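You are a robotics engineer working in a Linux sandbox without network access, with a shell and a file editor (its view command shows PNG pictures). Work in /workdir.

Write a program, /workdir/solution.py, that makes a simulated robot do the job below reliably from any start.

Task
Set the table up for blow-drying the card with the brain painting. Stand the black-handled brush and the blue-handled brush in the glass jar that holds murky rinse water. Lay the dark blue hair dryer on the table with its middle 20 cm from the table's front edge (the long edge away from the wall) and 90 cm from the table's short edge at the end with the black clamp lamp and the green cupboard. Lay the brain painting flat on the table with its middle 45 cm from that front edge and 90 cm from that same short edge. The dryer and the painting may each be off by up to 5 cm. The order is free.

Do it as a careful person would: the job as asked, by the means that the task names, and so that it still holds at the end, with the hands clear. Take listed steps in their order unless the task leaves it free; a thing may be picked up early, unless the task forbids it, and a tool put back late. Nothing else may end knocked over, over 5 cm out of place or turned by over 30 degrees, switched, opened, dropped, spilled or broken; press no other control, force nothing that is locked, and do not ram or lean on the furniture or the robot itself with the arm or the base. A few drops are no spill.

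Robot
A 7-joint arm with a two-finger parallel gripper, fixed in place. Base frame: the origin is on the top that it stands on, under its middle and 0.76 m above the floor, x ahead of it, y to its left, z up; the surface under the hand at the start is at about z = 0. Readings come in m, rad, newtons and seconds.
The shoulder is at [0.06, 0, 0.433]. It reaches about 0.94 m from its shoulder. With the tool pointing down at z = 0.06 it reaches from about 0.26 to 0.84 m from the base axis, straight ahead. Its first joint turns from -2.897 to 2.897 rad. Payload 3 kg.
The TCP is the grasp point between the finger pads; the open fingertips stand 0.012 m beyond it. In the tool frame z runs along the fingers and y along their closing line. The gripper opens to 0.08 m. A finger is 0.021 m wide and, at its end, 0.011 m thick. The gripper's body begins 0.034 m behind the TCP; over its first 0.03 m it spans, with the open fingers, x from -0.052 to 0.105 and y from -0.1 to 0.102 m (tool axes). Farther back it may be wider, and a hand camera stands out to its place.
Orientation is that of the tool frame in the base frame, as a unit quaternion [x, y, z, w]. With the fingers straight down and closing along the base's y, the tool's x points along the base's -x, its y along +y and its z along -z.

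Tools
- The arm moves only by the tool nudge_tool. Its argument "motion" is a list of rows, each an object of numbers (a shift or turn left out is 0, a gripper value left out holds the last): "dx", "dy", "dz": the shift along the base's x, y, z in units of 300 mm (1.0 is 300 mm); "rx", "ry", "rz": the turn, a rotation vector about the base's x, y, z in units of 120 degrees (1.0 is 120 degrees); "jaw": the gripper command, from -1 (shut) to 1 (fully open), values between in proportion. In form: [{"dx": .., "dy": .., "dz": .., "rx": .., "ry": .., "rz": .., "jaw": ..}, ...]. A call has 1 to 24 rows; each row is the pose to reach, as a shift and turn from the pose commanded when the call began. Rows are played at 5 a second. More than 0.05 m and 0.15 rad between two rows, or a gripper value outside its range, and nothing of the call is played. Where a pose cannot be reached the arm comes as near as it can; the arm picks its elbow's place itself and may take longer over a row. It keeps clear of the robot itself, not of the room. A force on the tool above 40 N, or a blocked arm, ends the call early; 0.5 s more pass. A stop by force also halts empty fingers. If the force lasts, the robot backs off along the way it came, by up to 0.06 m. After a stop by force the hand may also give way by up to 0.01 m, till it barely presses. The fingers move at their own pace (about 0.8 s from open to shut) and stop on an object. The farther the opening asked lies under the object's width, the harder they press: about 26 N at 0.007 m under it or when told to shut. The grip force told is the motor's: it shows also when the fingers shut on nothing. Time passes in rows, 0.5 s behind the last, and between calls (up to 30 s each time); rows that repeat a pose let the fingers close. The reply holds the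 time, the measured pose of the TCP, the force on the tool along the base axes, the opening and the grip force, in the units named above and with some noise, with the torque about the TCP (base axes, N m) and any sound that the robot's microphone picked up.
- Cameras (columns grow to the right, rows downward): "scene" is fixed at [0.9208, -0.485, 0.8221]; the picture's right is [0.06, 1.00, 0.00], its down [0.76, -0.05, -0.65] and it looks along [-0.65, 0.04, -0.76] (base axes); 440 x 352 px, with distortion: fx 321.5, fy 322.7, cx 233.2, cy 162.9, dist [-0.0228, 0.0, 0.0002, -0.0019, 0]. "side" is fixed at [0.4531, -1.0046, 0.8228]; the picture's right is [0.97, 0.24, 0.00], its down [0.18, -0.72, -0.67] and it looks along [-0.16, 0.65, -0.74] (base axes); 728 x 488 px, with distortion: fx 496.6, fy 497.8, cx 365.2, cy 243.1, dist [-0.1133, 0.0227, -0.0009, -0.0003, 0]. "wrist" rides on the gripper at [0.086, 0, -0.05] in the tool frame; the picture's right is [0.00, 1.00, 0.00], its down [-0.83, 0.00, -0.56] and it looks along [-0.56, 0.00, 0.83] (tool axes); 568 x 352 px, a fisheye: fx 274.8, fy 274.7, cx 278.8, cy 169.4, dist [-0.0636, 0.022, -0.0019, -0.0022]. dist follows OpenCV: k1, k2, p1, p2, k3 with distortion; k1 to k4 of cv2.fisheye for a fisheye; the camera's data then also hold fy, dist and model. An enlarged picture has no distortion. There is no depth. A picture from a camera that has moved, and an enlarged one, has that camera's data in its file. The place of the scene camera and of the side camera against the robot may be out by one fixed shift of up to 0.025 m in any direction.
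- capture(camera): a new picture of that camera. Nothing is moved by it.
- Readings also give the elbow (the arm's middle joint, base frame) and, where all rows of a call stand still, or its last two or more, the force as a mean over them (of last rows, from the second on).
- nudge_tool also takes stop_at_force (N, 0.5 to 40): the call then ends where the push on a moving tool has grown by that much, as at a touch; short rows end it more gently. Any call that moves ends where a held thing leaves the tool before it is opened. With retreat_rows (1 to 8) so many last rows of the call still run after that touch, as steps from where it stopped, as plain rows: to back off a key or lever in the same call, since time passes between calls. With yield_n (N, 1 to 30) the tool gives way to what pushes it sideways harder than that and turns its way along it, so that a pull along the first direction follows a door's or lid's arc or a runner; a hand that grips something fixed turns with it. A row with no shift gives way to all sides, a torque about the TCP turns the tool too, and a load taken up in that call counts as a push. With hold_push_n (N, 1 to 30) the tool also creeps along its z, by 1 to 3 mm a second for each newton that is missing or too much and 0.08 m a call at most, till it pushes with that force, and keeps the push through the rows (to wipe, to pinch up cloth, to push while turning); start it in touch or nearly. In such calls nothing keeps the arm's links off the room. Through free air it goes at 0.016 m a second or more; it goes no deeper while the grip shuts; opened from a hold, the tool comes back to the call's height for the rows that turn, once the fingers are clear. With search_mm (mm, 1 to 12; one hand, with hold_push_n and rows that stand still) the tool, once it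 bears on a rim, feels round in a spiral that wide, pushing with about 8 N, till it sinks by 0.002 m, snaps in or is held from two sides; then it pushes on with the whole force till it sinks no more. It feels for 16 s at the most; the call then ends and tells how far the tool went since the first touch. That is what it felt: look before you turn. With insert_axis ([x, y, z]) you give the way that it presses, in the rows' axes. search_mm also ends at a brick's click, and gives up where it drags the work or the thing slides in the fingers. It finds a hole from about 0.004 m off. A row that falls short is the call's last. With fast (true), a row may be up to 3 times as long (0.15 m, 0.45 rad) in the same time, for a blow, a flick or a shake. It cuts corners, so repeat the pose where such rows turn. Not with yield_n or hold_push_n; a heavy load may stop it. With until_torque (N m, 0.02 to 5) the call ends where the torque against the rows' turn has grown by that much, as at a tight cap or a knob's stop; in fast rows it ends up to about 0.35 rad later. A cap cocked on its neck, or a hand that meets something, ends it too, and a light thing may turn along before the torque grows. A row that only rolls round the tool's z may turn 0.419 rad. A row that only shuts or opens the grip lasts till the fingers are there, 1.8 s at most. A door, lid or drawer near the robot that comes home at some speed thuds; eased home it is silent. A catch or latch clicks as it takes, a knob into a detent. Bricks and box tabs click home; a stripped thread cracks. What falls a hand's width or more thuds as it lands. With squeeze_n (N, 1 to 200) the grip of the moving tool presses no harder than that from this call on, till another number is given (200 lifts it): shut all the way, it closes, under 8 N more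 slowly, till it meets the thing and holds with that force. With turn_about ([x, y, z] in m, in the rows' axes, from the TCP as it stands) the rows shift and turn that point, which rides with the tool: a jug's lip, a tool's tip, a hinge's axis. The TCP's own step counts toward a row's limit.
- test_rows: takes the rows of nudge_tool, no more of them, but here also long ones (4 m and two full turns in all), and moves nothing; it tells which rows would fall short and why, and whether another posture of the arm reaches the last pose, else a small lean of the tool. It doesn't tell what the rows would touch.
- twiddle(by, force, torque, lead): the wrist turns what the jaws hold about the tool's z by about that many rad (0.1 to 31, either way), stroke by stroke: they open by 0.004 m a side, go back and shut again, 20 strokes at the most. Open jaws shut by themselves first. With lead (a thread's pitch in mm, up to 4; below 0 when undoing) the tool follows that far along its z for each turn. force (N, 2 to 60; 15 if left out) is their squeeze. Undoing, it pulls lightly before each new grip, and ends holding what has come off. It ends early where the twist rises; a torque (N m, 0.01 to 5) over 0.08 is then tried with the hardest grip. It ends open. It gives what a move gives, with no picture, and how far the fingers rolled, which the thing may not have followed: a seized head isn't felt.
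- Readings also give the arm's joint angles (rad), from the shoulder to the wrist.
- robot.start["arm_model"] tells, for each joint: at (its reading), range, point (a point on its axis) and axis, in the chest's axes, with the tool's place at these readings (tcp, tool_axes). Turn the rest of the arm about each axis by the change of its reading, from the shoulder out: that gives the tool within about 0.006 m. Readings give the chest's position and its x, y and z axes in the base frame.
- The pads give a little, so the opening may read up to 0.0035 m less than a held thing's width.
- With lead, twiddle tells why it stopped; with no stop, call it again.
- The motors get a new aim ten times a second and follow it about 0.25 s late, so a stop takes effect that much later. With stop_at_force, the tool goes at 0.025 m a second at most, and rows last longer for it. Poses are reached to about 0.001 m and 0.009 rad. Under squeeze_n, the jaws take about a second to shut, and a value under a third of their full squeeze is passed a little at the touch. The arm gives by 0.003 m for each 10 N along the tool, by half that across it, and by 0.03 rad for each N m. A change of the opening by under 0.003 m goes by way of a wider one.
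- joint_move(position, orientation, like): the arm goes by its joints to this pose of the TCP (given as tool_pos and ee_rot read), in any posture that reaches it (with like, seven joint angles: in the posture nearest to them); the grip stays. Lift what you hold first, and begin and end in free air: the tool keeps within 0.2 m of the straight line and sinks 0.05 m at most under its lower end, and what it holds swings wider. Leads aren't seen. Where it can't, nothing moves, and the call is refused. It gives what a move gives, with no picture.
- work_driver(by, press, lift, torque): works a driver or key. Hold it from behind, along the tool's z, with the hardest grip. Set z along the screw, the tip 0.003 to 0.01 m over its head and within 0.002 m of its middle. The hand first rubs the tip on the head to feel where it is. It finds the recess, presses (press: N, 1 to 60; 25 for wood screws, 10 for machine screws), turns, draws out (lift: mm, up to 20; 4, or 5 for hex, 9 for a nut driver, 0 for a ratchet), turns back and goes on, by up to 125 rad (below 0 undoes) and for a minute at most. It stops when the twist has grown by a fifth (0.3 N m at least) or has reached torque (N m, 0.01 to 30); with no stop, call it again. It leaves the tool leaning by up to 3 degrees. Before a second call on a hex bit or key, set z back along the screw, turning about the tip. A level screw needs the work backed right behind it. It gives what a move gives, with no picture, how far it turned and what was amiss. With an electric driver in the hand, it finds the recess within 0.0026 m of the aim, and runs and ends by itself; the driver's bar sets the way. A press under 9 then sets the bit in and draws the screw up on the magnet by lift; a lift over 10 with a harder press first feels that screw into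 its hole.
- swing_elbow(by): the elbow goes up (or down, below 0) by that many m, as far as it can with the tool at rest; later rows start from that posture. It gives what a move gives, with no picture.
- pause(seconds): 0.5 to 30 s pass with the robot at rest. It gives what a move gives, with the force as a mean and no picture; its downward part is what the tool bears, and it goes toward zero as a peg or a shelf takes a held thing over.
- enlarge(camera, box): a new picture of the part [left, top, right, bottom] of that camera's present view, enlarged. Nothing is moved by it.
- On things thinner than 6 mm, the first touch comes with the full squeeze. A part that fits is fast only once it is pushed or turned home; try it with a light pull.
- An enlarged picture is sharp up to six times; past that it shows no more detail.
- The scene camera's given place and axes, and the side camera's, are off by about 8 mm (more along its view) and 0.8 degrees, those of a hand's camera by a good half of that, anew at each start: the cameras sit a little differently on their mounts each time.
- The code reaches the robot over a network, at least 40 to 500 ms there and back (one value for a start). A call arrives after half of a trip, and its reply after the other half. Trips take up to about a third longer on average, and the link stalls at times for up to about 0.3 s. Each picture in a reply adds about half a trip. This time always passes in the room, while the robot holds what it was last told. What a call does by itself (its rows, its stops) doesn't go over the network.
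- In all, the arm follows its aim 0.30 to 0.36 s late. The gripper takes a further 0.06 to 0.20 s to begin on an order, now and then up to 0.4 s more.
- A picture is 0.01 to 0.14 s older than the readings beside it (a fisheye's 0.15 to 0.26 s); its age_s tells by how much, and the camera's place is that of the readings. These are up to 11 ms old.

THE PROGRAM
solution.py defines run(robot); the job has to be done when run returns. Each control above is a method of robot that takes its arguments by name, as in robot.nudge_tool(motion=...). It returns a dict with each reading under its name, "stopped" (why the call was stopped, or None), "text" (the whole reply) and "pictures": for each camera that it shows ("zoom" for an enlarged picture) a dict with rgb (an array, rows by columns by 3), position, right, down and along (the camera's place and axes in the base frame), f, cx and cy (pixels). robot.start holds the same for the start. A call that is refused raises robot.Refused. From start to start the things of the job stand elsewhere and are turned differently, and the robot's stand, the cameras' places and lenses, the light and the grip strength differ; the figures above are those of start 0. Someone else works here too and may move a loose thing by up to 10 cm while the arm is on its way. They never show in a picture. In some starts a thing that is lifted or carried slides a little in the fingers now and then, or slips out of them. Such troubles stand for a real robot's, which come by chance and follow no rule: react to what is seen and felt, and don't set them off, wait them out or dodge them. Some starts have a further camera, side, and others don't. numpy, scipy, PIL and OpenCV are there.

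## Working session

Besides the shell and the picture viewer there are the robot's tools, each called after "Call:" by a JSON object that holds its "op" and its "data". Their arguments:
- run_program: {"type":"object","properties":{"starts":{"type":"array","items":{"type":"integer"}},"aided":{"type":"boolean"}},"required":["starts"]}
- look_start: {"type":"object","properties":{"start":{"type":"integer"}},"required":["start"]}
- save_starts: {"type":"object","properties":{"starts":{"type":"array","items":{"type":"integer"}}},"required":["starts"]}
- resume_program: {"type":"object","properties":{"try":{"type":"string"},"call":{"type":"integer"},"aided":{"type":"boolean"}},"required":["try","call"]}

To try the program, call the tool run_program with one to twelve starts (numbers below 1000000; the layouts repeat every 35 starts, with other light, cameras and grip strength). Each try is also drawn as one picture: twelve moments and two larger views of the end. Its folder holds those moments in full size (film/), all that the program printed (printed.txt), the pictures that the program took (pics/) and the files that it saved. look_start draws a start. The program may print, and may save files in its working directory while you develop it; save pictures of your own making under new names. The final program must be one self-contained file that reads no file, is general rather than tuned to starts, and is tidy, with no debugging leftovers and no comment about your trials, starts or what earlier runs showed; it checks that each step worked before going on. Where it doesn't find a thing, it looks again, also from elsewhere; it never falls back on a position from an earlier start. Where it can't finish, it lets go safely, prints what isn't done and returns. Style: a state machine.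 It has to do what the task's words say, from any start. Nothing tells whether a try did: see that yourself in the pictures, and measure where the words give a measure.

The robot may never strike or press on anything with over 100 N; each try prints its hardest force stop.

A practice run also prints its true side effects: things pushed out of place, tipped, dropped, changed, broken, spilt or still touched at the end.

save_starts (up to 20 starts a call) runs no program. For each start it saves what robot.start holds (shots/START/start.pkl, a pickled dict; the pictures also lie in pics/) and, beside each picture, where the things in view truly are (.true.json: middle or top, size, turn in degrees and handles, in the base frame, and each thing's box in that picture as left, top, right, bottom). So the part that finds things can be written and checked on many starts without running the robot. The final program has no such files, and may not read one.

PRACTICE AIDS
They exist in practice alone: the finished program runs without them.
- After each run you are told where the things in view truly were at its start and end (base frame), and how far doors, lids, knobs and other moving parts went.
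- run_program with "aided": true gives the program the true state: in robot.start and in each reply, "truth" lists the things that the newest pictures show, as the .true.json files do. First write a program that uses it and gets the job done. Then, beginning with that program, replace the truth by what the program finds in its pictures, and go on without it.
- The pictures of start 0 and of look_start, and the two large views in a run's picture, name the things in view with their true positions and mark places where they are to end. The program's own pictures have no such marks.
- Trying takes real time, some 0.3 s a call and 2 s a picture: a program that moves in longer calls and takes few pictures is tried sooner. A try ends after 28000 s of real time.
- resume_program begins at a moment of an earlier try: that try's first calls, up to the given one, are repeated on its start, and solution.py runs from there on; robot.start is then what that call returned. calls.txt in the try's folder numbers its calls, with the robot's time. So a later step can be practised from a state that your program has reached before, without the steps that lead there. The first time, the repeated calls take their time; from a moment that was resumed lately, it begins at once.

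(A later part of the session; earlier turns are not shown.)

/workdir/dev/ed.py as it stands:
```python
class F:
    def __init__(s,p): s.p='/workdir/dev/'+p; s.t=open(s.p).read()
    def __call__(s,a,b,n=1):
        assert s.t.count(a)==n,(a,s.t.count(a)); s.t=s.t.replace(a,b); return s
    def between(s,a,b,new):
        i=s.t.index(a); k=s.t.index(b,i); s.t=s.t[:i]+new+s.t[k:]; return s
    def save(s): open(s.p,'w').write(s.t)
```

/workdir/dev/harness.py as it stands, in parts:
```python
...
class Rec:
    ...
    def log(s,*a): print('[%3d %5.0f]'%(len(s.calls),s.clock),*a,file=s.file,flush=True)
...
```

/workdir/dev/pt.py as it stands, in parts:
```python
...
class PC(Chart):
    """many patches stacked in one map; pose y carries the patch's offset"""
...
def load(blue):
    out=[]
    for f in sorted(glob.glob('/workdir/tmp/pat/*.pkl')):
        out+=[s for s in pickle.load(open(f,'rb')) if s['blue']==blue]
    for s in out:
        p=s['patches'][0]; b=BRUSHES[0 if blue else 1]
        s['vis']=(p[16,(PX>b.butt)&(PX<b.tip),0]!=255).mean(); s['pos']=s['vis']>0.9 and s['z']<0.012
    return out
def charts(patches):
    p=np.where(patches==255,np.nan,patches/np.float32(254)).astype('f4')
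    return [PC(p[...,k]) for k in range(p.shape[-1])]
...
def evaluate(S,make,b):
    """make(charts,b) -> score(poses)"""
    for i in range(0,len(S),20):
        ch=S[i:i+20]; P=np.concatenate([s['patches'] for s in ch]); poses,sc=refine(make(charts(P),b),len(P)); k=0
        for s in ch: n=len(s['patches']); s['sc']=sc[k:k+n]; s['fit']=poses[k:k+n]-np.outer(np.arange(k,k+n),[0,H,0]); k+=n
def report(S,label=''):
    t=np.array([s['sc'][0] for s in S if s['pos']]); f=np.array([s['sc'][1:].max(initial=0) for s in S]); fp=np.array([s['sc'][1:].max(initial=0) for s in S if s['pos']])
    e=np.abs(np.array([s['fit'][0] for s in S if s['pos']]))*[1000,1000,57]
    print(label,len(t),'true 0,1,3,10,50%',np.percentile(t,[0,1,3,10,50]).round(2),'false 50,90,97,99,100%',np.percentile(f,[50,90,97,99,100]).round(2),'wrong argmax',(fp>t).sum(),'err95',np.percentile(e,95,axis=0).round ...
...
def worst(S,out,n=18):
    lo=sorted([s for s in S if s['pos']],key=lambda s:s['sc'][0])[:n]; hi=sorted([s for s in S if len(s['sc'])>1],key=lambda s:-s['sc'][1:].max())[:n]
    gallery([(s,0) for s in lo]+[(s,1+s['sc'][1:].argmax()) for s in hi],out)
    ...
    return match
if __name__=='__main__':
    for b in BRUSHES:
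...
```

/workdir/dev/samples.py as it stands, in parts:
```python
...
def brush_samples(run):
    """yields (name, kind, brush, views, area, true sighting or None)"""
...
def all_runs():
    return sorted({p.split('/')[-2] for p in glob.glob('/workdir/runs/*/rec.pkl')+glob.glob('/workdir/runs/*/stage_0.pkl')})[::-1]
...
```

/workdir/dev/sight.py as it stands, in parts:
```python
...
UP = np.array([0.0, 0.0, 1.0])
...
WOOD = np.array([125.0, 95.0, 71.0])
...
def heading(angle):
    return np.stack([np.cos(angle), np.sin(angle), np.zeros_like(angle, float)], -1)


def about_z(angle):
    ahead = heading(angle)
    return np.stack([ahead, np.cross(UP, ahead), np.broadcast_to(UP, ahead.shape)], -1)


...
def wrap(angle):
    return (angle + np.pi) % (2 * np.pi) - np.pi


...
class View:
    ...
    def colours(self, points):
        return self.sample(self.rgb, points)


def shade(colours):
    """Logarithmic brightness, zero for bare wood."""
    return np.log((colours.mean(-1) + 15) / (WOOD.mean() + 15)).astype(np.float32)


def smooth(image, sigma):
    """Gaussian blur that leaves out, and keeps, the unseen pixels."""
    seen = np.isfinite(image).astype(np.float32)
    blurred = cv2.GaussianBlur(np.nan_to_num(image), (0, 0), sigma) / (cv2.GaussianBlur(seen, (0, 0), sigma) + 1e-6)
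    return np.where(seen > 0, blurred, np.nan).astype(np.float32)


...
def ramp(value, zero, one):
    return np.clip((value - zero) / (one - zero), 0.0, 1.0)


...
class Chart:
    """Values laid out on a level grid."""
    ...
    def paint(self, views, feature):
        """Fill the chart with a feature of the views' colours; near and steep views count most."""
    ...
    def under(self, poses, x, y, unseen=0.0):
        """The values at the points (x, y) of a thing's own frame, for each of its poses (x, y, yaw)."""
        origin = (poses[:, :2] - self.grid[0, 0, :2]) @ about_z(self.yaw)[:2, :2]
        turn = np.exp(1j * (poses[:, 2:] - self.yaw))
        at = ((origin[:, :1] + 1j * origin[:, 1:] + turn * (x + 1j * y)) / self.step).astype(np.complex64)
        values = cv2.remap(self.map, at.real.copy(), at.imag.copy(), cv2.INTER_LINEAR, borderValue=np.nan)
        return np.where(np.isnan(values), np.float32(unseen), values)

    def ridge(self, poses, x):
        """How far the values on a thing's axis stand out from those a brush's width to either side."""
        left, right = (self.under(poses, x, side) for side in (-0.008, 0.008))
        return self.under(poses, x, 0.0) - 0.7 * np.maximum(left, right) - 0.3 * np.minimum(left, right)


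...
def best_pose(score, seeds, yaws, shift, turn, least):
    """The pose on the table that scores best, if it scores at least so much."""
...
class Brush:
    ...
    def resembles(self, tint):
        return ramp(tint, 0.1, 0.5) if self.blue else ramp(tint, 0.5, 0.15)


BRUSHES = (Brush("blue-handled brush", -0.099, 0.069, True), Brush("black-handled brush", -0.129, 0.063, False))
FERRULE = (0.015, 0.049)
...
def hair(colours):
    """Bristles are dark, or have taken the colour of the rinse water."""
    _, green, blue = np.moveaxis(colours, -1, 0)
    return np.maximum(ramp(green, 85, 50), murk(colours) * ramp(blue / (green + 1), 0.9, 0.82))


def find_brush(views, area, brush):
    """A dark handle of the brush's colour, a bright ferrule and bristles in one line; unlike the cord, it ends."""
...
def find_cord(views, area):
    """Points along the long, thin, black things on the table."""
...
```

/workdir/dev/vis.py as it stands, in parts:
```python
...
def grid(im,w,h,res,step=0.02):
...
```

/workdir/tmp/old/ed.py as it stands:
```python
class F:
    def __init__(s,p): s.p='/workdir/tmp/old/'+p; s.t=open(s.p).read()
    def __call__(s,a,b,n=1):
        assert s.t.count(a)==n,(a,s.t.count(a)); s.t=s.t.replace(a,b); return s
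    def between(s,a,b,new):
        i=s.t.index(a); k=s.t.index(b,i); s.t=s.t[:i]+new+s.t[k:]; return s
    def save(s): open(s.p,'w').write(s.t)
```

View /workdir/tmp/b.png

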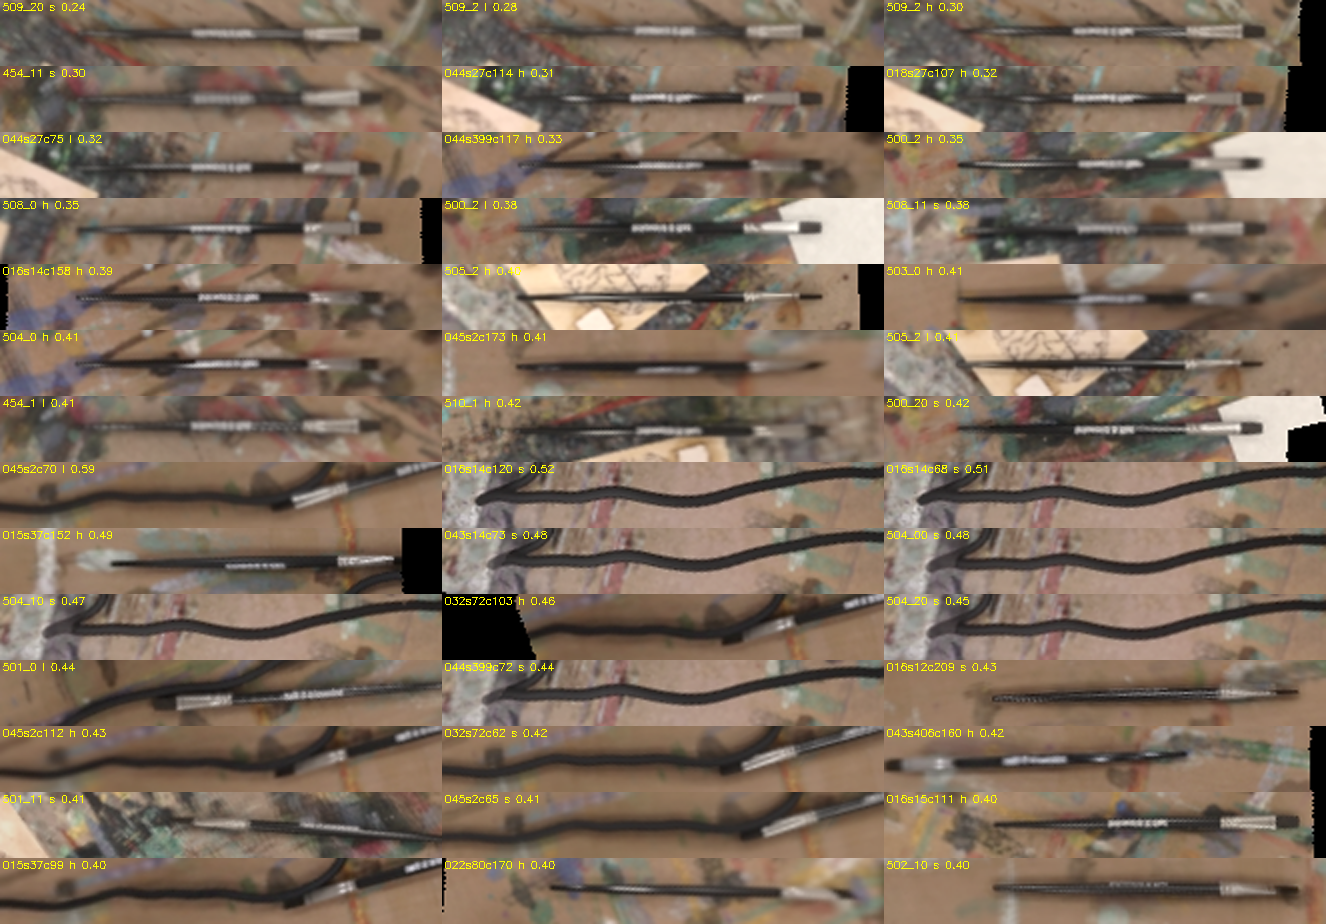

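```bash
cd /workdir/dev; python3 - <<'E'
from ed import F
f=F('pt.py')
f("s['pos']=s['vis']>0.9 and s['z']<0.012\n","""s['pos']=s['vis']>0.9 and s['z']<0.012
        d=s['poses']-s['poses'][0]; lat=np.abs(d[:,:2]@heading(s['poses'][0,2]+np.pi/2)[:2]); s['shifted']=(lat<0.012)&(np.abs(np.sin(d[:,2]))<0.2)&(np.linalg.norm(d[:,:2],axis=1)<0.15)
""")
f("f=np.array([s['sc'][1:].max(initial=0) for s in S]);","f=np.array([s['sc'][~s['shifted']].max(initial=0) for s in S]);")
f("hi=sorted([s for s in S if len(s['sc'])>1],key=lambda s:-s['sc'][1:].max())[:n]","hi=sorted([s for s in S if len(s['sc'])>1],key=lambda s:-(s['sc']*~s['shifted']).max())[:n]")
f("(s,1+s['sc'][1:].argmax())","(s,(s['sc']*~s['shifted']).argmax())")
f.save()
E
cat > f2.py <<'E'
from pt import *
from scipy.optimize import minimize
def like(c,m):
    o=PC(np.zeros((1,len(PX)),'f4')); o.map=m.astype('f4'); return o
def feats(C,brush):
    dark,blue,bright,hairy,R,G,B,O=C
    rgb=255*np.stack([R.map,G.map,B.map],-1); lev=shade(rgb); L=like(dark,lev); D=like(dark,np.log((255*O.map+15)/(WOOD.mean()+15)))
    gy,gx=np.gradient(np.nan_to_num(lev)); g2=(gx+1j*gy)**2
    bl=lambda m,s:cv2.GaussianBlur(m.astype('f4'),(0,0),s)
    g2=g2/(np.abs(g2)+0.05**2)
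    A,Bq=like(dark,bl(g2.real,1.0)),like(dark,bl(g2.imag,1.0))
    chroma=like(dark,ramp(np.abs(rgb[...,0]-rgb[...,2]-0.08*rgb.mean(-1))+np.abs(rgb[...,1]-(rgb[...,0]+rgb[...,2])/2)*2,35,12))
    shaft=np.linspace(brush.butt+0.008,FERRULE[0]-0.003,16); let=(shaft>-0.06)&(shaft<-0.015); rear=shaft<=-0.06; front=shaft>=-0.015; arc=np.exp(1j*np.linspace(-1.1,1.1,9))
    fx=np.linspace(FERRULE[0]+0.002,FERRULE[1]-0.002,6); bx=np.linspace(FERRULE[1]+0.004,brush.tip-0.006,2); rad=np.interp(shaft,[brush.butt,-0.03],[0.0018,0.0033])
    def f(p):
        al=lambda x,y:-(A.under(p,x,y)*np.cos(2*p[:,2:])+Bq.under(p,x,y)*np.sin(2*p[:,2:]))
        dr=dark.ridge(p,shaft); on=dark.under(p,shaft,0.0); rel=ramp(-(D.under(p,shaft,0.0)-np.minimum(D.under(p,shaft,0.007),D.under(p,shaft,-0.007))),0,0.4)
        rel2=ramp(-(D.under(p,shaft,0.0)-(D.under(p,shaft,0.007)+D.under(p,shaft,-0.007))/2),0,0.5)
        br=bright.ridge(p,shaft[let]); fr=bright.ridge(p,fx); fon=bright.under(p,fx,0.0); nv=blue.under(p,shaft,0.0); nr=blue.ridge(p,shaft)
        hd=dr.copy(); hd[:,let]=np.maximum(dr[:,let],br)
        e=np.minimum(al(shaft,rad),al(shaft,-rad)); ef=np.maximum(al(fx,0.003),al(fx,-0.003)); one=lambda c,x,y=0.0:c.under(p,np.array(x),y).mean(1)
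        F=dict(handle=hd.mean(1),hrear=dr[:,rear].mean(1),hfront=dr[:,front].mean(1),whole=on[:,~let].mean(1),wfront=on[:,front].mean(1),wrear=on[:,rear].mean(1),
          rel=rel[:,~let].mean(1),rel2=rel2[:,~let].mean(1),relfront=rel2[:,front].mean(1),relmax=np.maximum(rel2,dr)[:,~let].mean(1),letter=br.clip(0).mean(1),letteron=bright.under(p,shaft[let],0.0).mean(1),
          fer=fr.mean(1),ferclip=fr.clip(0).mean(1),fon=fon.mean(1),fhalf=np.minimum(fon[:,:3].mean(1),fon[:,3:].mean(1)),fnotdark=1-dark.under(p,fx,0.0).mean(1),fneutral=chroma.under(p,fx,0.0).mean(1),hneutral=chroma.under(p,shaft,0.0).mean(1),
          step0=ramp(one(L,[0.018,0.021])-one(L,[0.007,0.01]),0,0.8),step1=ramp(one(L,[0.042,0.045])-one(L,[0.053,0.056]),0,0.8),
          bris=hairy.under(p,bx,0.0).mean(1),brisdark=dark.under(p,bx,0.0).mean(1),brisridge=hairy.ridge(p,bx).mean(1),tipend=ramp(one(L,[brush.tip+0.005,brush.tip+0.01])-one(L,bx),-0.1,0.5),
          beyond=1-ramp(np.min([np.ptp(dark.under(p,brush.butt-r*arc.real,(r*arc.imag).clip(-.015,.015)),1) for r in (0.01,0.018,0.026)],0),0.25,0.6),
          sym=1-np.abs(dark.under(p,shaft,0.003)-dark.under(p,shaft,-0.003)).mean(1),symL=1-ramp(np.abs(L.under(p,shaft,0.003)-L.under(p,shaft,-0.003)),0,0.8).mean(1),
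          edge=e.mean(1),edgemid=al(shaft,0.0).mean(1),edgeavg=(al(shaft,rad)+al(shaft,-rad)).mean(1)/2,fedge=ef.mean(1),fedgemid=al(fx,0.0).mean(1),fedgemin=np.minimum(al(fx,0.003),al(fx,-0.003)).mean(1),
          navy=nv[:,~let].mean(1),navyridge=nr[:,~let].mean(1),navyall=nr.mean(1),navyfront=nr[:,front].mean(1),colour=brush.resembles(nv[:,2:].mean(1)),fnotblue=1-blue.under(p,fx,0.0).mean(1),
          brown=ramp((one(R,bx)-one(B,bx))/(one(R,bx)+0.05),0.1,0.4))
        return {k:v.clip(0,1) for k,v in F.items()}
    return f
def table(S,b):
    rows=[]
    for i in range(0,len(S),20):
        ch=S[i:i+20]; P=np.concatenate([s['patches'] for s in ch]); poses=np.concatenate([s['fit'] for s in ch])+np.outer(np.arange(len(P)),[0,H,0]); rows.append(feats(charts(P),b)(poses))
    F={k:np.concatenate([r[k] for r in rows]) for k in rows[0]}
    y=np.concatenate([np.where(np.arange(len(s['sc']))==0,1 if s['pos'] else -1,np.where(s['shifted']&~s['pos'],-1,0)) for s in S])
    return {k:v[y>=0] for k,v in F.items()},y[y>=0]
def fit(X,y,l2=0.3):
    X=np.column_stack([X,np.ones(len(X))]); s=2*y-1; wt=np.where(y==1,3.,1.)
    def loss(w):
        m=s*(X@w); g=-(wt*s/(1+np.exp(m.clip(-40,40))))@X; g[:-1]+=2*l2*w[:-1]; return (wt*np.logaddexp(0,-m)).sum()+l2*(w[:-1]**2).sum(),g
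    r=minimize(loss,np.zeros(X.shape[1]),jac=True,method='L-BFGS-B',bounds=[(0,None)]*(X.shape[1]-1)+[(None,None)]); return r.x,r.fun
EPS=0.15
def model(keys,w):
    def make(C,b):
        f=feats(C,b)
        def sc(p):
            F=f(p); return np.exp(sum(wk*np.log((F[k]+EPS)/(1+EPS)) for k,wk in zip(keys,w)))
        return sc
    return make
if __name__=='__main__':
    b=BRUSHES[int(sys.argv[1])]; S=load(b.blue); evaluate(S,current,b); report(S,'current'); T,y=table(S,b); np.set_printoptions(precision=2,suppress=True,linewidth=200)
    for it in range(3):
        Lg={k:np.log((v+EPS)/(1+EPS)) for k,v in T.items()}; keys=[]; hist=[]
        for n in range(8):
            k,(w,l)=min(((k,fit(np.column_stack([Lg[j] for j in keys+[k]]),y,0.05)) for k in Lg if k not in keys),key=lambda r:r[1][1]); keys.append(k); hist.append(round(l))
        w=w[:-1]/w[:-1].sum()*3; print(keys,w,hist)
        evaluate(S,model(keys,w),b); report(S,'it%d'%it); T2,y2=table(S,b); T={k:np.concatenate([T[k][y==0] if it<9 else 0,T2[k]]) for k in T}; y=np.concatenate([y[y==0],y2])
    worst(S,'a' if b.blue else 'b',15)
E
(python3 f2.py 0 > ../tmp/a.txt 2>&1 & python3 f2.py 1 > ../tmp/b.txt 2>&1; wait); cat ../tmp/a.txt ../tmp/b.txt
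```

```text
/workdir/dev/f2.py:39: DeprecationWarning: Bitwise inversion '~' on bool is deprecated and will be removed in Python 3.16. This returns the bitwise inversion of the underlying int object and is usually not what you expect from negating a bool. Use the 'not' operator for boolean negation or ~int(x) if you really want the bitwise inversion of the underlying int.
  y=np.concatenate([np.where(np.arange(len(s['sc']))==0,1 if s['pos'] else -1,np.where(s['shifted']&~s['pos'],-1,0)) for s in S])
current 313 true 0,1,3,10,50% [0.25 0.32 0.4  0.58 0.86] false 50,90,97,99,100% [0.02 0.1  0.19 0.24 0.32] wrong argmax 1 err95 [4.  1.9 0.9]
['fneutral', 'navyridge', 'step1', 'brown', 'fon', 'step0', 'navy', 'wrear'] [0.57 0.53 0.25 0.45 0.32 0.14 0.39 0.34] [683, 144, 41, 25, 20, 18, 16, 15]
it0 313 true 0,1,3,10,50% [0.53 0.56 0.68 0.77 0.9 ] false 50,90,97,99,100% [0.06 0.2  0.26 0.33 0.49] wrong argmax 0 err95 [4.5 1.9 0.9]
['fneutral', 'navyridge', 'step1', 'brown', 'step0', 'fedgemin', 'navyall', 'ferclip'] [0.36 0.45 0.43 0.48 0.41 0.23 0.4  0.24] [972, 164, 38, 18, 13, 9, 7, 7]
it1 313 true 0,1,3,10,50% [0.41 0.52 0.58 0.68 0.83] false 50,90,97,99,100% [0.05 0.11 0.16 0.21 0.23] wrong argmax 0 err95 [4.  1.9 0.9]
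['fneutral', 'navyridge', 'step1', 'brown', 'fedgemin', 'step0', 'navyall', 'ferclip'] [0.36 0.43 0.39 0.46 0.28 0.44 0.43 0.21] [1221, 203, 47, 22, 15, 9, 8, 7]
it2 313 true 0,1,3,10,50% [0.42 0.5  0.56 0.67 0.82] false 50,90,97,99,100% [0.05 0.11 0.15 0.21 0.23] wrong argmax 0 err95 [4.  1.9 0.9]
/workdir/dev/f2.py:39: DeprecationWarning: Bitwise inversion '~' on bool is deprecated and will be removed in Python 3.16. This returns the bitwise inversion of the underlying int object and is usually not what you expect from negating a bool. Use the 'not' operator for boolean negation or ~int(x) if you really want the bitwise inversion of the underlying int.
  y=np.concatenate([np.where(np.arange(len(s['sc']))==0,1 if s['pos'] else -1,np.where(s['shifted']&~s['pos'],-1,0)) for s in S])
current 310 true 0,1,3,10,50% [0.24 0.3  0.36 0.44 0.64] false 50,90,97,99,100% [0.17 0.29 0.42 0.48 0.59] wrong argmax 3 err95 [4.  2.3 1.3]
['step1', 'relmax', 'fer', 'tipend', 'letter', 'fnotdark', 'hneutral', 'fedgemin'] [0.28 0.74 0.24 0.32 0.18 0.59 0.46 0.19] [1196, 386, 203, 115, 71, 51, 38, 30]
it0 310 true 0,1,3,10,50% [0.45 0.49 0.51 0.58 0.73] false 50,90,97,99,100% [0.25 0.33 0.37 0.37 0.41] wrong argmax 0 err95 [3.  2.3 1.1]
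['hneutral', 'fer', 'tipend', 'relmax', 'bris', 'letteron', 'fnotdark', 'edge'] [0.44 0.38 0.41 0.5  0.44 0.17 0.42 0.23] [1722, 651, 315, 159, 86, 52, 36, 30]
it1 310 true 0,1,3,10,50% [0.48 0.5  0.52 0.56 0.71] false 50,90,97,99,100% [0.25 0.33 0.39 0.41 0.44] wrong argmax 0 err95 [3.  2.3 1.4]
['hneutral', 'fer', 'step1', 'relmax', 'tipend', 'letteron', 'fnotdark', 'fedgemin'] [0.48 0.25 0.24 0.82 0.37 0.15 0.52 0.17] [1960, 655, 351, 187, 102, 72, 54, 41]
it2 310 true 0,1,3,10,50% [0.49 0.51 0.55 0.6  0.75] false 50,90,97,99,100% [0.27 0.35 0.4  0.42 0.45] wrong argmax 0 err95 [3.  2.3 1.1]
```

```bash
cd /workdir/dev; cat > f3.py <<'E'
from pt import *
from f2 import like,fit,EPS
def feats(C,brush):
    dark,blue,bright,hairy,R,G,B,O=C
    rgb=255*np.stack([R.map,G.map,B.map],-1); L=like(dark,shade(rgb)); D=like(dark,np.log((255*O.map+15)/(WOOD.mean()+15)))
    r,g,b_=np.moveaxis(rgb,-1,0)
    grey=like(dark,ramp(np.abs(r-b_-0.08*rgb.mean(-1))+np.abs(2*g-r-b_),35,12)); own=blue if brush.blue else grey
    shaft=np.linspace(brush.butt+0.008,FERRULE[0]-0.003,16); let=(shaft>-0.06)&(shaft<-0.015); arc=np.exp(1j*np.linspace(-1.1,1.1,9))
    fx=np.linspace(FERRULE[0]+0.002,FERRULE[1]-0.002,6); bx=np.linspace(FERRULE[1]+0.004,brush.tip-0.006,2); plain=shaft[~let]
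    def f(p):
        one=lambda c,x,y=0.0:c.under(p,np.array(x),y).mean(1)
        dip=lambda c,x,w=0.007:(c.under(p,x,w)+c.under(p,x,-w))/2-c.under(p,x,0.0)
        rel2=ramp(dip(D,plain),0,0.5); rel3=ramp(dip(D,plain),0,0.3); dr=dark.ridge(p,plain); orr=own.ridge(p,plain); nr=blue.ridge(p,plain)*brush.blue
        step=lambda a,b,lo,hi:ramp(one(L,[a,a+0.003])-one(L,[b,b+0.003]),lo,hi)
        F=dict(rel2=rel2.mean(1),rel3=rel3.mean(1),relmax=np.maximum(rel2,dr).mean(1),relown=np.maximum(rel2,orr).mean(1),relown3=np.maximum(rel3,orr).mean(1),relnavy=np.maximum(rel2,nr).mean(1),relnavy3=np.maximum(rel3,nr).mean(1),
          own=own.under(p,shaft,0.0).mean(1),ownplain=own.under(p,plain,0.0).mean(1),ownridge=orr.mean(1),whole=dark.under(p,plain,0.0).mean(1),deep=ramp(D.under(p,plain,0.0),-0.2,-0.7).mean(1),
          letter=bright.ridge(p,shaft[let]).clip(0).mean(1),letteron=bright.under(p,shaft[let],0.0).mean(1),
          fer=bright.ridge(p,fx).mean(1),ferclip=bright.ridge(p,fx).clip(0).mean(1),fon=bright.under(p,fx,0.0).mean(1),fnotdark=1-dark.under(p,fx,0.0).mean(1),fnotdeep=ramp(D.under(p,fx,0.0),-0.6,-0.2).mean(1),fneutral=grey.under(p,fx,0.0).mean(1),fgreyridge=grey.ridge(p,fx).clip(0).mean(1),
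          step0=step(0.018,0.007,0,0.8),step1=step(0.042,0.053,0,0.8),steps=np.minimum(step(0.018,0.007,0,0.8),step(0.042,0.053,0,0.8)),
          bris=hairy.under(p,bx,0.0).mean(1),brisdip=ramp(dip(L,bx,0.008),-0.1,0.5).mean(1),tipend=ramp(one(L,[brush.tip+0.005,brush.tip+0.01])-one(L,bx),-0.1,0.5),
          buttend=ramp(one(D,[brush.butt-0.005,brush.butt-0.01])-one(D,[brush.butt+0.004,brush.butt+0.008]),-0.1,0.5),
          beyond=1-ramp(np.min([np.ptp(dark.under(p,brush.butt-r*arc.real,(r*arc.imag).clip(-.015,.015)),1) for r in (0.01,0.018,0.026)],0),0.25,0.6),
          sym=1-ramp(np.abs(L.under(p,shaft,0.003)-L.under(p,shaft,-0.003)),0,0.8).mean(1),symD=1-ramp(np.abs(D.under(p,shaft,0.003)-D.under(p,shaft,-0.003)),0,0.8).mean(1))
        return {k:v.clip(0,1) for k,v in F.items()}
    return f
import f2; f2.feats=feats
if __name__=='__main__':
    SS=[load(b.blue) for b in BRUSHES]; np.set_printoptions(precision=2,suppress=True,linewidth=200); old=None; ban=sys.argv[2].split(',')
    for S,b in zip(SS,BRUSHES): evaluate(S,current,b)
    for it in range(4):
        parts=[f2.table(S,b) for S,b in zip(SS,BRUSHES)]+([old] if old else []); T={k:np.concatenate([p[0][k] for p in parts]) for k in parts[0][0]}; y=np.concatenate([p[1] for p in parts]); old=({k:v[y==0] for k,v in T.items()},y[y==0])
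        Lg={k:np.log((v+EPS)/(1+EPS)) for k,v in T.items() if k not in ban}; keys=[]; hist=[]
        pick=lambda keys:min(((k,fit(np.column_stack([Lg[j] for j in keys+[k]]),y,0.05)) for k in Lg if k not in keys),key=lambda r:r[1][1])
        for n in range(int(sys.argv[1])):
            k,(w,l)=pick(keys); keys.append(k); hist.append(round(l))
        for n in range(len(keys)):
            keys.pop(0); k,(w,l)=pick(keys); keys.append(k)
        w=w[:-1]/w[:-1].sum()*3; print(keys,w,hist,round(l))
        for S,b in zip(SS,BRUSHES): evaluate(S,f2.model(keys,w),b); report(S,'  '+b.name[:4])
    for S,o in zip(SS,'ab'): worst(S,o,15)
E
sed -i "s/s\['shifted'\]&~s\['pos'\]/s['shifted']\&(not s['pos'])/" f2.py; OMP_NUM_THREADS=2 timeout 570 python3 f3.py 8 none
```

```text
['steps', 'fnotdark', 'fer', 'ownplain', 'brisdip', 'whole', 'symD', 'ownridge'] [0.25 0.17 0.26 0.51 0.23 0.81 0.34 0.42] [1977, 491, 280, 170, 134, 98, 76, 61] 56
  blue 313 true 0,1,3,10,50% [0.51 0.53 0.6  0.73 0.86] false 50,90,97,99,100% [0.1  0.23 0.31 0.4  0.46] wrong argmax 0 err95 [4.  1.5 0.9]
  blac 310 true 0,1,3,10,50% [0.5  0.53 0.55 0.61 0.73] false 50,90,97,99,100% [0.28 0.38 0.42 0.48 0.52] wrong argmax 0 err95 [3.  2.3 0.9]
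['steps', 'ownridge', 'fer', 'ownplain', 'symD', 'brisdip', 'whole', 'fnotdark'] [0.22 0.41 0.26 0.47 0.38 0.32 0.67 0.26] [2832, 597, 330, 202, 146, 109, 80, 64] 51
  blue 313 true 0,1,3,10,50% [0.48 0.52 0.59 0.72 0.85] false 50,90,97,99,100% [0.11 0.24 0.31 0.38 0.43] wrong argmax 0 err95 [4.  1.5 0.9]
  blac 310 true 0,1,3,10,50% [0.5  0.53 0.55 0.6  0.73] false 50,90,97,99,100% [0.28 0.38 0.42 0.44 0.48] wrong argmax 0 err95 [3.  2.3 0.9]
['steps', 'ownridge', 'fer', 'ownplain', 'brisdip', 'letteron', 'whole', 'fnotdark'] [0.24 0.52 0.35 0.6  0.28 0.13 0.58 0.29] [3553, 794, 424, 259, 179, 129, 95, 77] 60
  blue 313 true 0,1,3,10,50% [0.41 0.46 0.56 0.67 0.82] false 50,90,97,99,100% [0.07 0.16 0.22 0.26 0.33] wrong argmax 0 err95 [4.  1.9 0.9]
  blac 310 true 0,1,3,10,50% [0.43 0.49 0.5  0.55 0.7 ] false 50,90,97,99,100% [0.22 0.34 0.39 0.4  0.42] wrong argmax 0 err95 [3.  2.3 1.1]
['steps', 'whole', 'fer', 'buttend', 'letter', 'ownridge', 'fnotdark', 'bris'] [0.27 0.62 0.37 0.19 0.18 0.57 0.38 0.42] [4070, 927, 489, 289, 203, 144, 101, 66] 58
  blue 313 true 0,1,3,10,50% [0.39 0.44 0.51 0.61 0.79] false 50,90,97,99,100% [0.08 0.16 0.22 0.26 0.28] wrong argmax 0 err95 [4.  1.9 0.9]
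  blac 310 true 0,1,3,10,50% [0.35 0.43 0.45 0.49 0.67] false 50,90,97,99,100% [0.19 0.27 0.34 0.36 0.38] wrong argmax 0 err95 [3.  2.3 1.1]
```

```bash
cd /workdir/dev; python3 - <<'E'
from ed import F
F('f3.py')("          sym=1-","          symdark=1-np.abs(dark.under(p,shaft,0.003)-dark.under(p,shaft,-0.003)).mean(1),buttdark=dark.under(p,np.array([brush.butt-0.006,brush.butt-0.012]),0.0).mean(1)*-1+1,darkridge=dark.ridge(p,plain).mean(1),brisridge=ramp(-L.ridge(p,bx),-0.2,0.4).mean(1),\n          sym=1-").save()
E
cat > f4.py <<'E'
from f3 import *
SS=[load(b.blue) for b in BRUSHES]; np.set_printoptions(precision=2,suppress=True,linewidth=200); old=None; keys=sys.argv[1].split(',')
for S,b in zip(SS,BRUSHES): evaluate(S,current,b)
for it in range(3):
    parts=[f2.table(S,b) for S,b in zip(SS,BRUSHES)]+([old] if old else []); T={k:np.concatenate([p[0][k] for p in parts]) for k in parts[0][0]}; y=np.concatenate([p[1] for p in parts]); old=({k:v[y==0] for k,v in T.items()},y[y==0])
    X=np.column_stack([np.log((T[k]+EPS)/(1+EPS)) for k in keys]); w,l=fit(X,y,0.15); w=w[:-1]/w[:-1].sum()*3
    for S,b in zip(SS,BRUSHES): evaluate(S,f2.model(keys,w),b)
print(dict(zip(keys,w.round(2).tolist())),round(l)); print('without:',{k:round(fit(np.delete(X,i,1),y,0.15)[1]) for i,k in enumerate(keys)})
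for S,b in zip(SS,BRUSHES): report(S,'  '+b.name[:4])
for S,o in zip(SS,'ab'): worst(S,o+sys.argv[2],15)
E
(OMP_NUM_THREADS=1 python3 f4.py ownridge,ownplain,whole,fer,fnotdark,steps,brisdip,letter,buttdark,symdark,darkridge 1 > ../tmp/a.txt 2>&1;  OMP_NUM_THREADS=1 python3 f4.py ownridge,ownplain,whole,fer,fnotdark,steps,brisridge,letteron,beyond,tipend,symdark 2 > ../tmp/b.txt 2>&1); cat ../tmp/a.txt ../tmp/b.txt
```

```text
{'ownridge': 0.39, 'ownplain': 0.48, 'whole': 0.48, 'fer': 0.3, 'fnotdark': 0.29, 'steps': 0.28, 'brisdip': 0.25, 'letter': 0.12, 'buttdark': 0.06, 'symdark': 0.24, 'darkridge': 0.11} 81
without: {'ownridge': 110, 'ownplain': 112, 'whole': 106, 'fer': 180, 'fnotdark': 105, 'steps': 136, 'brisdip': 97, 'letter': 102, 'buttdark': 83, 'symdark': 89, 'darkridge': 83}
  blue 313 true 0,1,3,10,50% [0.4  0.43 0.53 0.64 0.79] false 50,90,97,99,100% [0.08 0.17 0.23 0.24 0.29] wrong argmax 0 err95 [4.  1.9 0.9]
  blac 310 true 0,1,3,10,50% [0.45 0.48 0.48 0.54 0.68] false 50,90,97,99,100% [0.22 0.31 0.35 0.36 0.38] wrong argmax 0 err95 [3.  2.3 0.9]
{'ownridge': 0.51, 'ownplain': 0.45, 'whole': 0.5, 'fer': 0.33, 'fnotdark': 0.27, 'steps': 0.29, 'brisridge': 0.31, 'letteron': 0.12, 'beyond': 0.07, 'tipend': 0.05, 'symdark': 0.12} 84
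without: {'ownridge': 230, 'ownplain': 110, 'whole': 109, 'fer': 191, 'fnotdark': 105, 'steps': 123, 'brisridge': 93, 'letteron': 107, 'beyond': 90, 'tipend': 87, 'symdark': 86}
  blue 313 true 0,1,3,10,50% [0.41 0.46 0.56 0.69 0.82] false 50,90,97,99,100% [0.09 0.18 0.24 0.28 0.37] wrong argmax 0 err95 [4.  1.9 0.9]
  blac 310 true 0,1,3,10,50% [0.46 0.49 0.51 0.55 0.69] false 50,90,97,99,100% [0.22 0.33 0.38 0.41 0.42] wrong argmax 0 err95 [3.  2.3 1.1]
```

```bash
cd /workdir/dev; cp sight.py ../tmp/sight_v13.py; python3 - <<'E'
from ed import F
f=F('sight.py')
f.between('def hair(colours):','def find_cord(views, area):','''def find_brush(views, area, brush):
    """A dark, lettered handle of the brush's colour, a bright ferrule and darker bristles in one straight line.

    The score is a weighted product of cues, so that glare or a stain that spoils one of them does not hide the brush.
    """
    dark, tinted, bright, level = (Chart(area, 0.004, 0.00125).paint(views, feature)
                                   for feature in (lacquer, navy if brush.blue else grey, metal, shade))
    shaft = np.linspace(brush.butt + 0.008, FERRULE[0] - 0.003, 16)
    lettered = (shaft > -0.06) & (shaft < -0.015)
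    ferrule = np.linspace(FERRULE[0] + 0.002, FERRULE[1] - 0.002, 6)
    bristles = np.linspace(FERRULE[1] + 0.004, brush.tip - 0.006, 2)
    offsets = np.array([0.004, 0.007])

    def match(poses):
        joints = [level.under(poses, end + inward * offsets, 0.0) - level.under(poses, end - inward * offsets, 0.0)
                  for end, inward in zip(FERRULE, (1, -1))]
        cues = ((0.55, dark.under(poses, shaft[~lettered], 0.0)),
                (0.5, tinted.under(poses, shaft[~lettered], 0.0)),
                (0.45, tinted.ridge(poses, shaft[~lettered])),
                (0.25, 1 - np.abs(dark.under(poses, shaft, 0.003) - dark.under(poses, shaft, -0.003))),
                (0.12, bright.ridge(poses, shaft[lettered]).clip(0)),
                (0.3, bright.ridge(poses, ferrule)),
                (0.3, 1 - dark.under(poses, ferrule, 0.0)),
                (0.28, np.min(joints, 0) / 0.8),
                (0.25, ramp(-level.ridge(poses, bristles), -0.1, 0.5)))
        return np.prod([(0.13 + 0.87 * cue.mean(1).clip(0, 1)) ** weight for weight, cue in cues], 0)

    handles = dark.map * tinted.map
    lines = (handles - smooth(handles, 5) > 0.15) & (handles > 0.4)
    seeds = dark.grid[::3, ::3, :2][lines[::3, ::3]]
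    return best_pose(match, seeds, np.radians(np.arange(0, 360, 4)), 0.002, 0.03, least=0.38)


''')
f('def metal(colours):','''def grey(colours):
    red, green, blue = np.moveaxis(colours, -1, 0)
    return ramp(np.abs(red - blue - 0.08 * colours.mean(-1)) + np.abs(2 * green - red - blue), 35, 12)


def metal(colours):''')
f.save()
E
cat ed.py; grep -n "def murk" -A12 sight.py
cat > s6.py <<'E'
from samples import *
import sight,time
tag=sys.argv[2]; os.makedirs('/workdir/tmp/'+tag,exist_ok=True)
bf=sight.best_fit; log={}
def best_fit(score,trials,steps):
    r=bf(score,trials,steps); log.update(best=r,score=score,trials=trials,steps=steps); return r
sight.best_fit=best_fit
for run in all_runs()[int(sys.argv[1])::2]:
    f='/workdir/tmp/%s/%s.pkl'%(tag,run); out=[]
    if os.path.exists(f): continue
    for name,kind,b,vs,area,tb in brush_samples(run):
        log.clear(); t=time.time(); find_brush(vs,area,b); t=time.time()-t
        if not log: out.append(dict(name=name,kind=kind,blue=b.blue,none=True)); continue
        tp=np.array([*tb.place[:2],tb.yaw]); (p,s)=log['best']; P=log['trials']
        d=P-tp; far=~((np.abs(d[:,:2]@heading(tb.yaw+np.pi/2)[:2])<0.012)&(np.abs(np.sin(d[:,2]))<0.2)&(np.linalg.norm(d[:,:2],axis=1)<0.15))
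        pts=tb.place+np.linspace(b.butt,b.tip,20)[None,:,None]*heading(tb.yaw)+0.004*UP
        vis=np.any([np.isfinite(v.colours(pts)[0,:,0]) for v in vs],0).mean()
        out.append(dict(name=name,kind=kind,blue=b.blue,z=tb.score,vis=vis,score=s,err=np.append((p[:2]-tp[:2])@about_z(tb.yaw)[:2,:2],wrap(p[2]-tp[2])),true=bf(log['score'],tp[None],log['steps'])[1],false=bf(log['score'],P[far],log['steps'])[1] if far.any() else 0,t=t,n=len(P)))
    pickle.dump(out,open(f,'wb'))
E
cat > s7.py <<'E'
import pickle,glob,sys,numpy as np
np.set_printoptions(precision=2,suppress=True,linewidth=200)
A=sum((pickle.load(open(f,'rb')) for f in glob.glob('/workdir/tmp/%s/*.pkl'%sys.argv[1])),[]); print(len(A),[(a['name'],a['blue']) for a in A if 'none' in a]); A=[a for a in A if 'none' not in a]
for blue in (True,False):
    B=[a for a in A if a['blue']==blue]; P=[a for a in B if a['vis']>0.9 and a['z']<0.012]; e=np.array([a['err'] for a in P])*[1000,1000,57]
    print(blue,len(P),'found',np.percentile([a['score'] for a in P],[0,1,3,10,50]),'false',np.percentile([a['false'] for a in B],[50,90,97,99,100]),'err med',np.median(e,0),'abs 95,99',*np.percentile(np.abs(e),[95,99],axis=0),'t',np.percentile([a['t'] for a in B],[50,100]))
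    for a in B:
        pos=a['vis']>0.9 and a['z']<0.012; bad=np.abs(a['err']*[1000,1000,57])>[7,4,3]
        if pos and (bad.any() or a['score']<0.45) or a['false']>0.39 or (not pos and a['score']>0.38): print('  ',a['name'],a['kind'],'z%.3f vis%.2f score %.2f true %.2f false %.2f'%(a['z'],a['vis'],a['score'],a['true'],a['false']),a['err']*[1000,1000,57])
E
(timeout 570 python3 s6.py 0 e1 & timeout 570 python3 s6.py 1 e1; wait); ls ../tmp/e1 | wc -l; python3 s7.py e1
```

```text
class F:
    def __init__(s,p): s.p='/workdir/dev/'+p; s.t=open(s.p).read()
    def __call__(s,a,b,n=1):
        assert s.t.count(a)==n,(a,s.t.count(a)); s.t=s.t.replace(a,b); return s
    def between(s,a,b,new):
        i=s.t.index(a); k=s.t.index(b,i); s.t=s.t[:i]+new+s.t[k:]; return s
    def save(s): open(s.p,'w').write(s.t)
285:def murk(colours):
286-    red, green, blue = np.moveaxis(colours + 1, -1, 0)
287-    return ramp(red / green, 1.29, 1.22) * ramp(green / blue, 1.0, 1.06)
288-
289-
290-def find_brush(views, area, brush):
291-    """A dark, lettered handle of the brush's colour, a bright ferrule and darker bristles in one straight line.
292-
293-    The score is a weighted product of cues, so that glare or a stain that spoils one of them does not hide the brush.
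294-    """
295-    dark, tinted, bright, level = (Chart(area, 0.004, 0.00125).paint(views, feature)
296-                                   for feature in (lacquer, navy if brush.blue else grey, metal, shade))
297-    shaft = np.linspace(brush.butt + 0.008, FERRULE[0] - 0.003, 16)
--
429:    def murk_or_glare(colours):
430-        return np.maximum(murk(colours), ramp(colours.min(-1), 190, 220))
431-
432-    rim = Chart(area, JAR_HEIGHT, 0.0015).paint(views, thin_line)
433-    surface = Chart(area, WATER_HEIGHT, 0.003).paint(views, murk_or_glare)
434-    bottom = Chart(area, 0.015, 0.003).paint(views, murk)
435-    ring = np.exp(2j * np.pi * np.arange(36) / 36)
436-
437-    def circle(chart, poses, radius):
438-        values = chart.under(poses, radius * ring.real, radius * ring.imag, np.nan)
439-        return np.nansum(values, 1) / np.maximum(np.isfinite(values).sum(1), 0.7 * len(ring))
440-
441-    def match(poses):
62
548 []
True 273 found [0.43 0.47 0.57 0.69 0.83] false [0.12 0.23 0.28 0.33 0.42] err med [-1.59 -0.28 -0.09] abs 95,99 [4.16 1.78 0.92] [5.31 2.69 1.16] t [0.56 3.51]
   045s31c177 hover z0.004 vis1.00 score 0.43 true 0.42 false 0.09 [-1.3  -0.68 -1.14]
   511_1 look z0.004 vis1.00 score 0.73 true 0.73 false 0.42 [-4.   -1.25  0.  ]
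False 273 found [0.33 0.49 0.51 0.57 0.7 ] false [0.26 0.34 0.38 0.39 0.41] err med [-0.55 -0.31 -0.14] abs 95,99 [3.23 2.33 1.1 ] [4.74 2.74 1.41] t [1.17 4.21]
   032s72c62 survey z0.004 vis1.00 score 0.64 true 0.64 false 0.41 [-0.62  0.06 -0.77]
   505_2 look z0.004 vis1.00 score 0.33 true 0.49 false 0.33 [-222.1   115.32 -161.81]
   038s319c140 survey z0.004 vis1.00 score 0.65 true 0.65 false 0.39 [-2.85 -2.09 -0.85]
   043s14c73 survey z0.004 vis1.00 score 0.75 true 0.75 false 0.39 [0.09 1.27 0.78]
```

```bash
cd /workdir/dev; (timeout 570 python3 s6.py 0 e1 & timeout 570 python3 s6.py 1 e1; wait); ls ../tmp/e1 | wc -l; python3 s7.py e1; cat > s8.py <<'E'
from samples import *
import sight
bf=sight.best_fit; log={}
def best_fit(score,trials,steps):
    r=bf(score,trials,steps); log.update(best=r,score=score,trials=trials,steps=steps); return r
sight.best_fit=best_fit
for name,kind,b,vs,area,tb in brush_samples(sys.argv[1]):
    if name!=sys.argv[2] or kind!=sys.argv[3] or b.blue: continue
    find_brush(vs,area,b); P=log['trials']; s=np.concatenate([log['score'](P[i:i+8000]) for i in range(0,len(P),8000)]); tp=np.array([*tb.place[:2],tb.yaw])
    d=np.linalg.norm(P[:,:2]-tp[:2],axis=1); near=(d<0.012)&(np.abs(wrap(P[:,2]-tp[2]))<0.1)
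    print(len(P),d.min(),np.sort(s[near])[-4:],np.sort(s)[-20:].round(2))
E
python3 s8.py 060_start505 505_2 look
```

```text
75
636 []
True 312 found [0.43 0.48 0.6  0.7  0.83] false [0.12 0.23 0.28 0.32 0.42] err med [-1.65 -0.25 -0.07] abs 95,99 [4.26 1.76 0.91] [5.28 2.63 1.19] t [0.57 3.51]
   045s31c177 hover z0.004 vis1.00 score 0.43 true 0.42 false 0.09 [-1.3  -0.68 -1.14]
   011s2c57 hover z0.004 vis0.90 score 0.73 true 0.72 false 0.13 [-2.45 -2.44  0.07]
   511_1 look z0.004 vis1.00 score 0.73 true 0.73 false 0.42 [-4.   -1.25  0.  ]
   011s7c67 hover z0.004 vis0.85 score 0.74 true 0.50 false 0.11 [-3.1  -1.64 -0.29]
   011s0c65 hover z0.004 vis0.90 score 0.77 true 0.77 false 0.09 [-0.79 -0.03  0.72]
False 310 found [0.33 0.49 0.51 0.56 0.7 ] false [0.26 0.35 0.39 0.4  0.41] err med [-0.58 -0.31 -0.15] abs 95,99 [3.2  2.29 1.06] [4.65 2.73 1.35] t [1.22 4.21]
   016s14c120 survey z0.004 vis1.00 score 0.75 true 0.75 false 0.39 [0.37 0.06 0.07]
   011s7c63 survey z0.004 vis1.00 score 0.78 true 0.78 false 0.40 [-2.18  0.07 -0.79]
   015s37c58 survey z0.004 vis1.00 score 0.65 true 0.65 false 0.41 [ 0.5  -0.59 -0.14]
   011s0c61 survey z0.004 vis1.00 score 0.66 true 0.65 false 0.40 [-2.05 -2.27 -0.51]
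   032s72c62 survey z0.004 vis1.00 score 0.64 true 0.64 false 0.41 [-0.62  0.06 -0.77]
   505_2 look z0.004 vis1.00 score 0.33 true 0.49 false 0.33 [-222.1   115.32 -161.81]
   038s319c140 survey z0.004 vis1.00 score 0.65 true 0.65 false 0.39 [-2.85 -2.09 -0.85]
   043s14c73 survey z0.004 vis1.00 score 0.75 true 0.75 false 0.39 [0.09 1.27 0.78]
   011s5c62 survey z0.004 vis1.00 score 0.78 true 0.78 false 0.40 [-1.86 -0.91  0.  ]
   011s5c111 hover z0.004 vis0.85 score 0.39 true 0.21 false 0.39 [-160.82 -129.24   61.67]
   011s5c153 survey z0.004 vis1.00 score 0.56 true 0.56 false 0.39 [-1.63 -0.62 -0.15]
127890 0.001767766952966331 [0.1338656  0.13596328 0.13659675 0.15147164] [0.18 0.18 0.18 0.18 0.19 0.19 0.19 0.19 0.19 0.19 0.2  0.2  0.2  0.2
 0.21 0.23 0.23 0.23 0.26 0.3 ]
```

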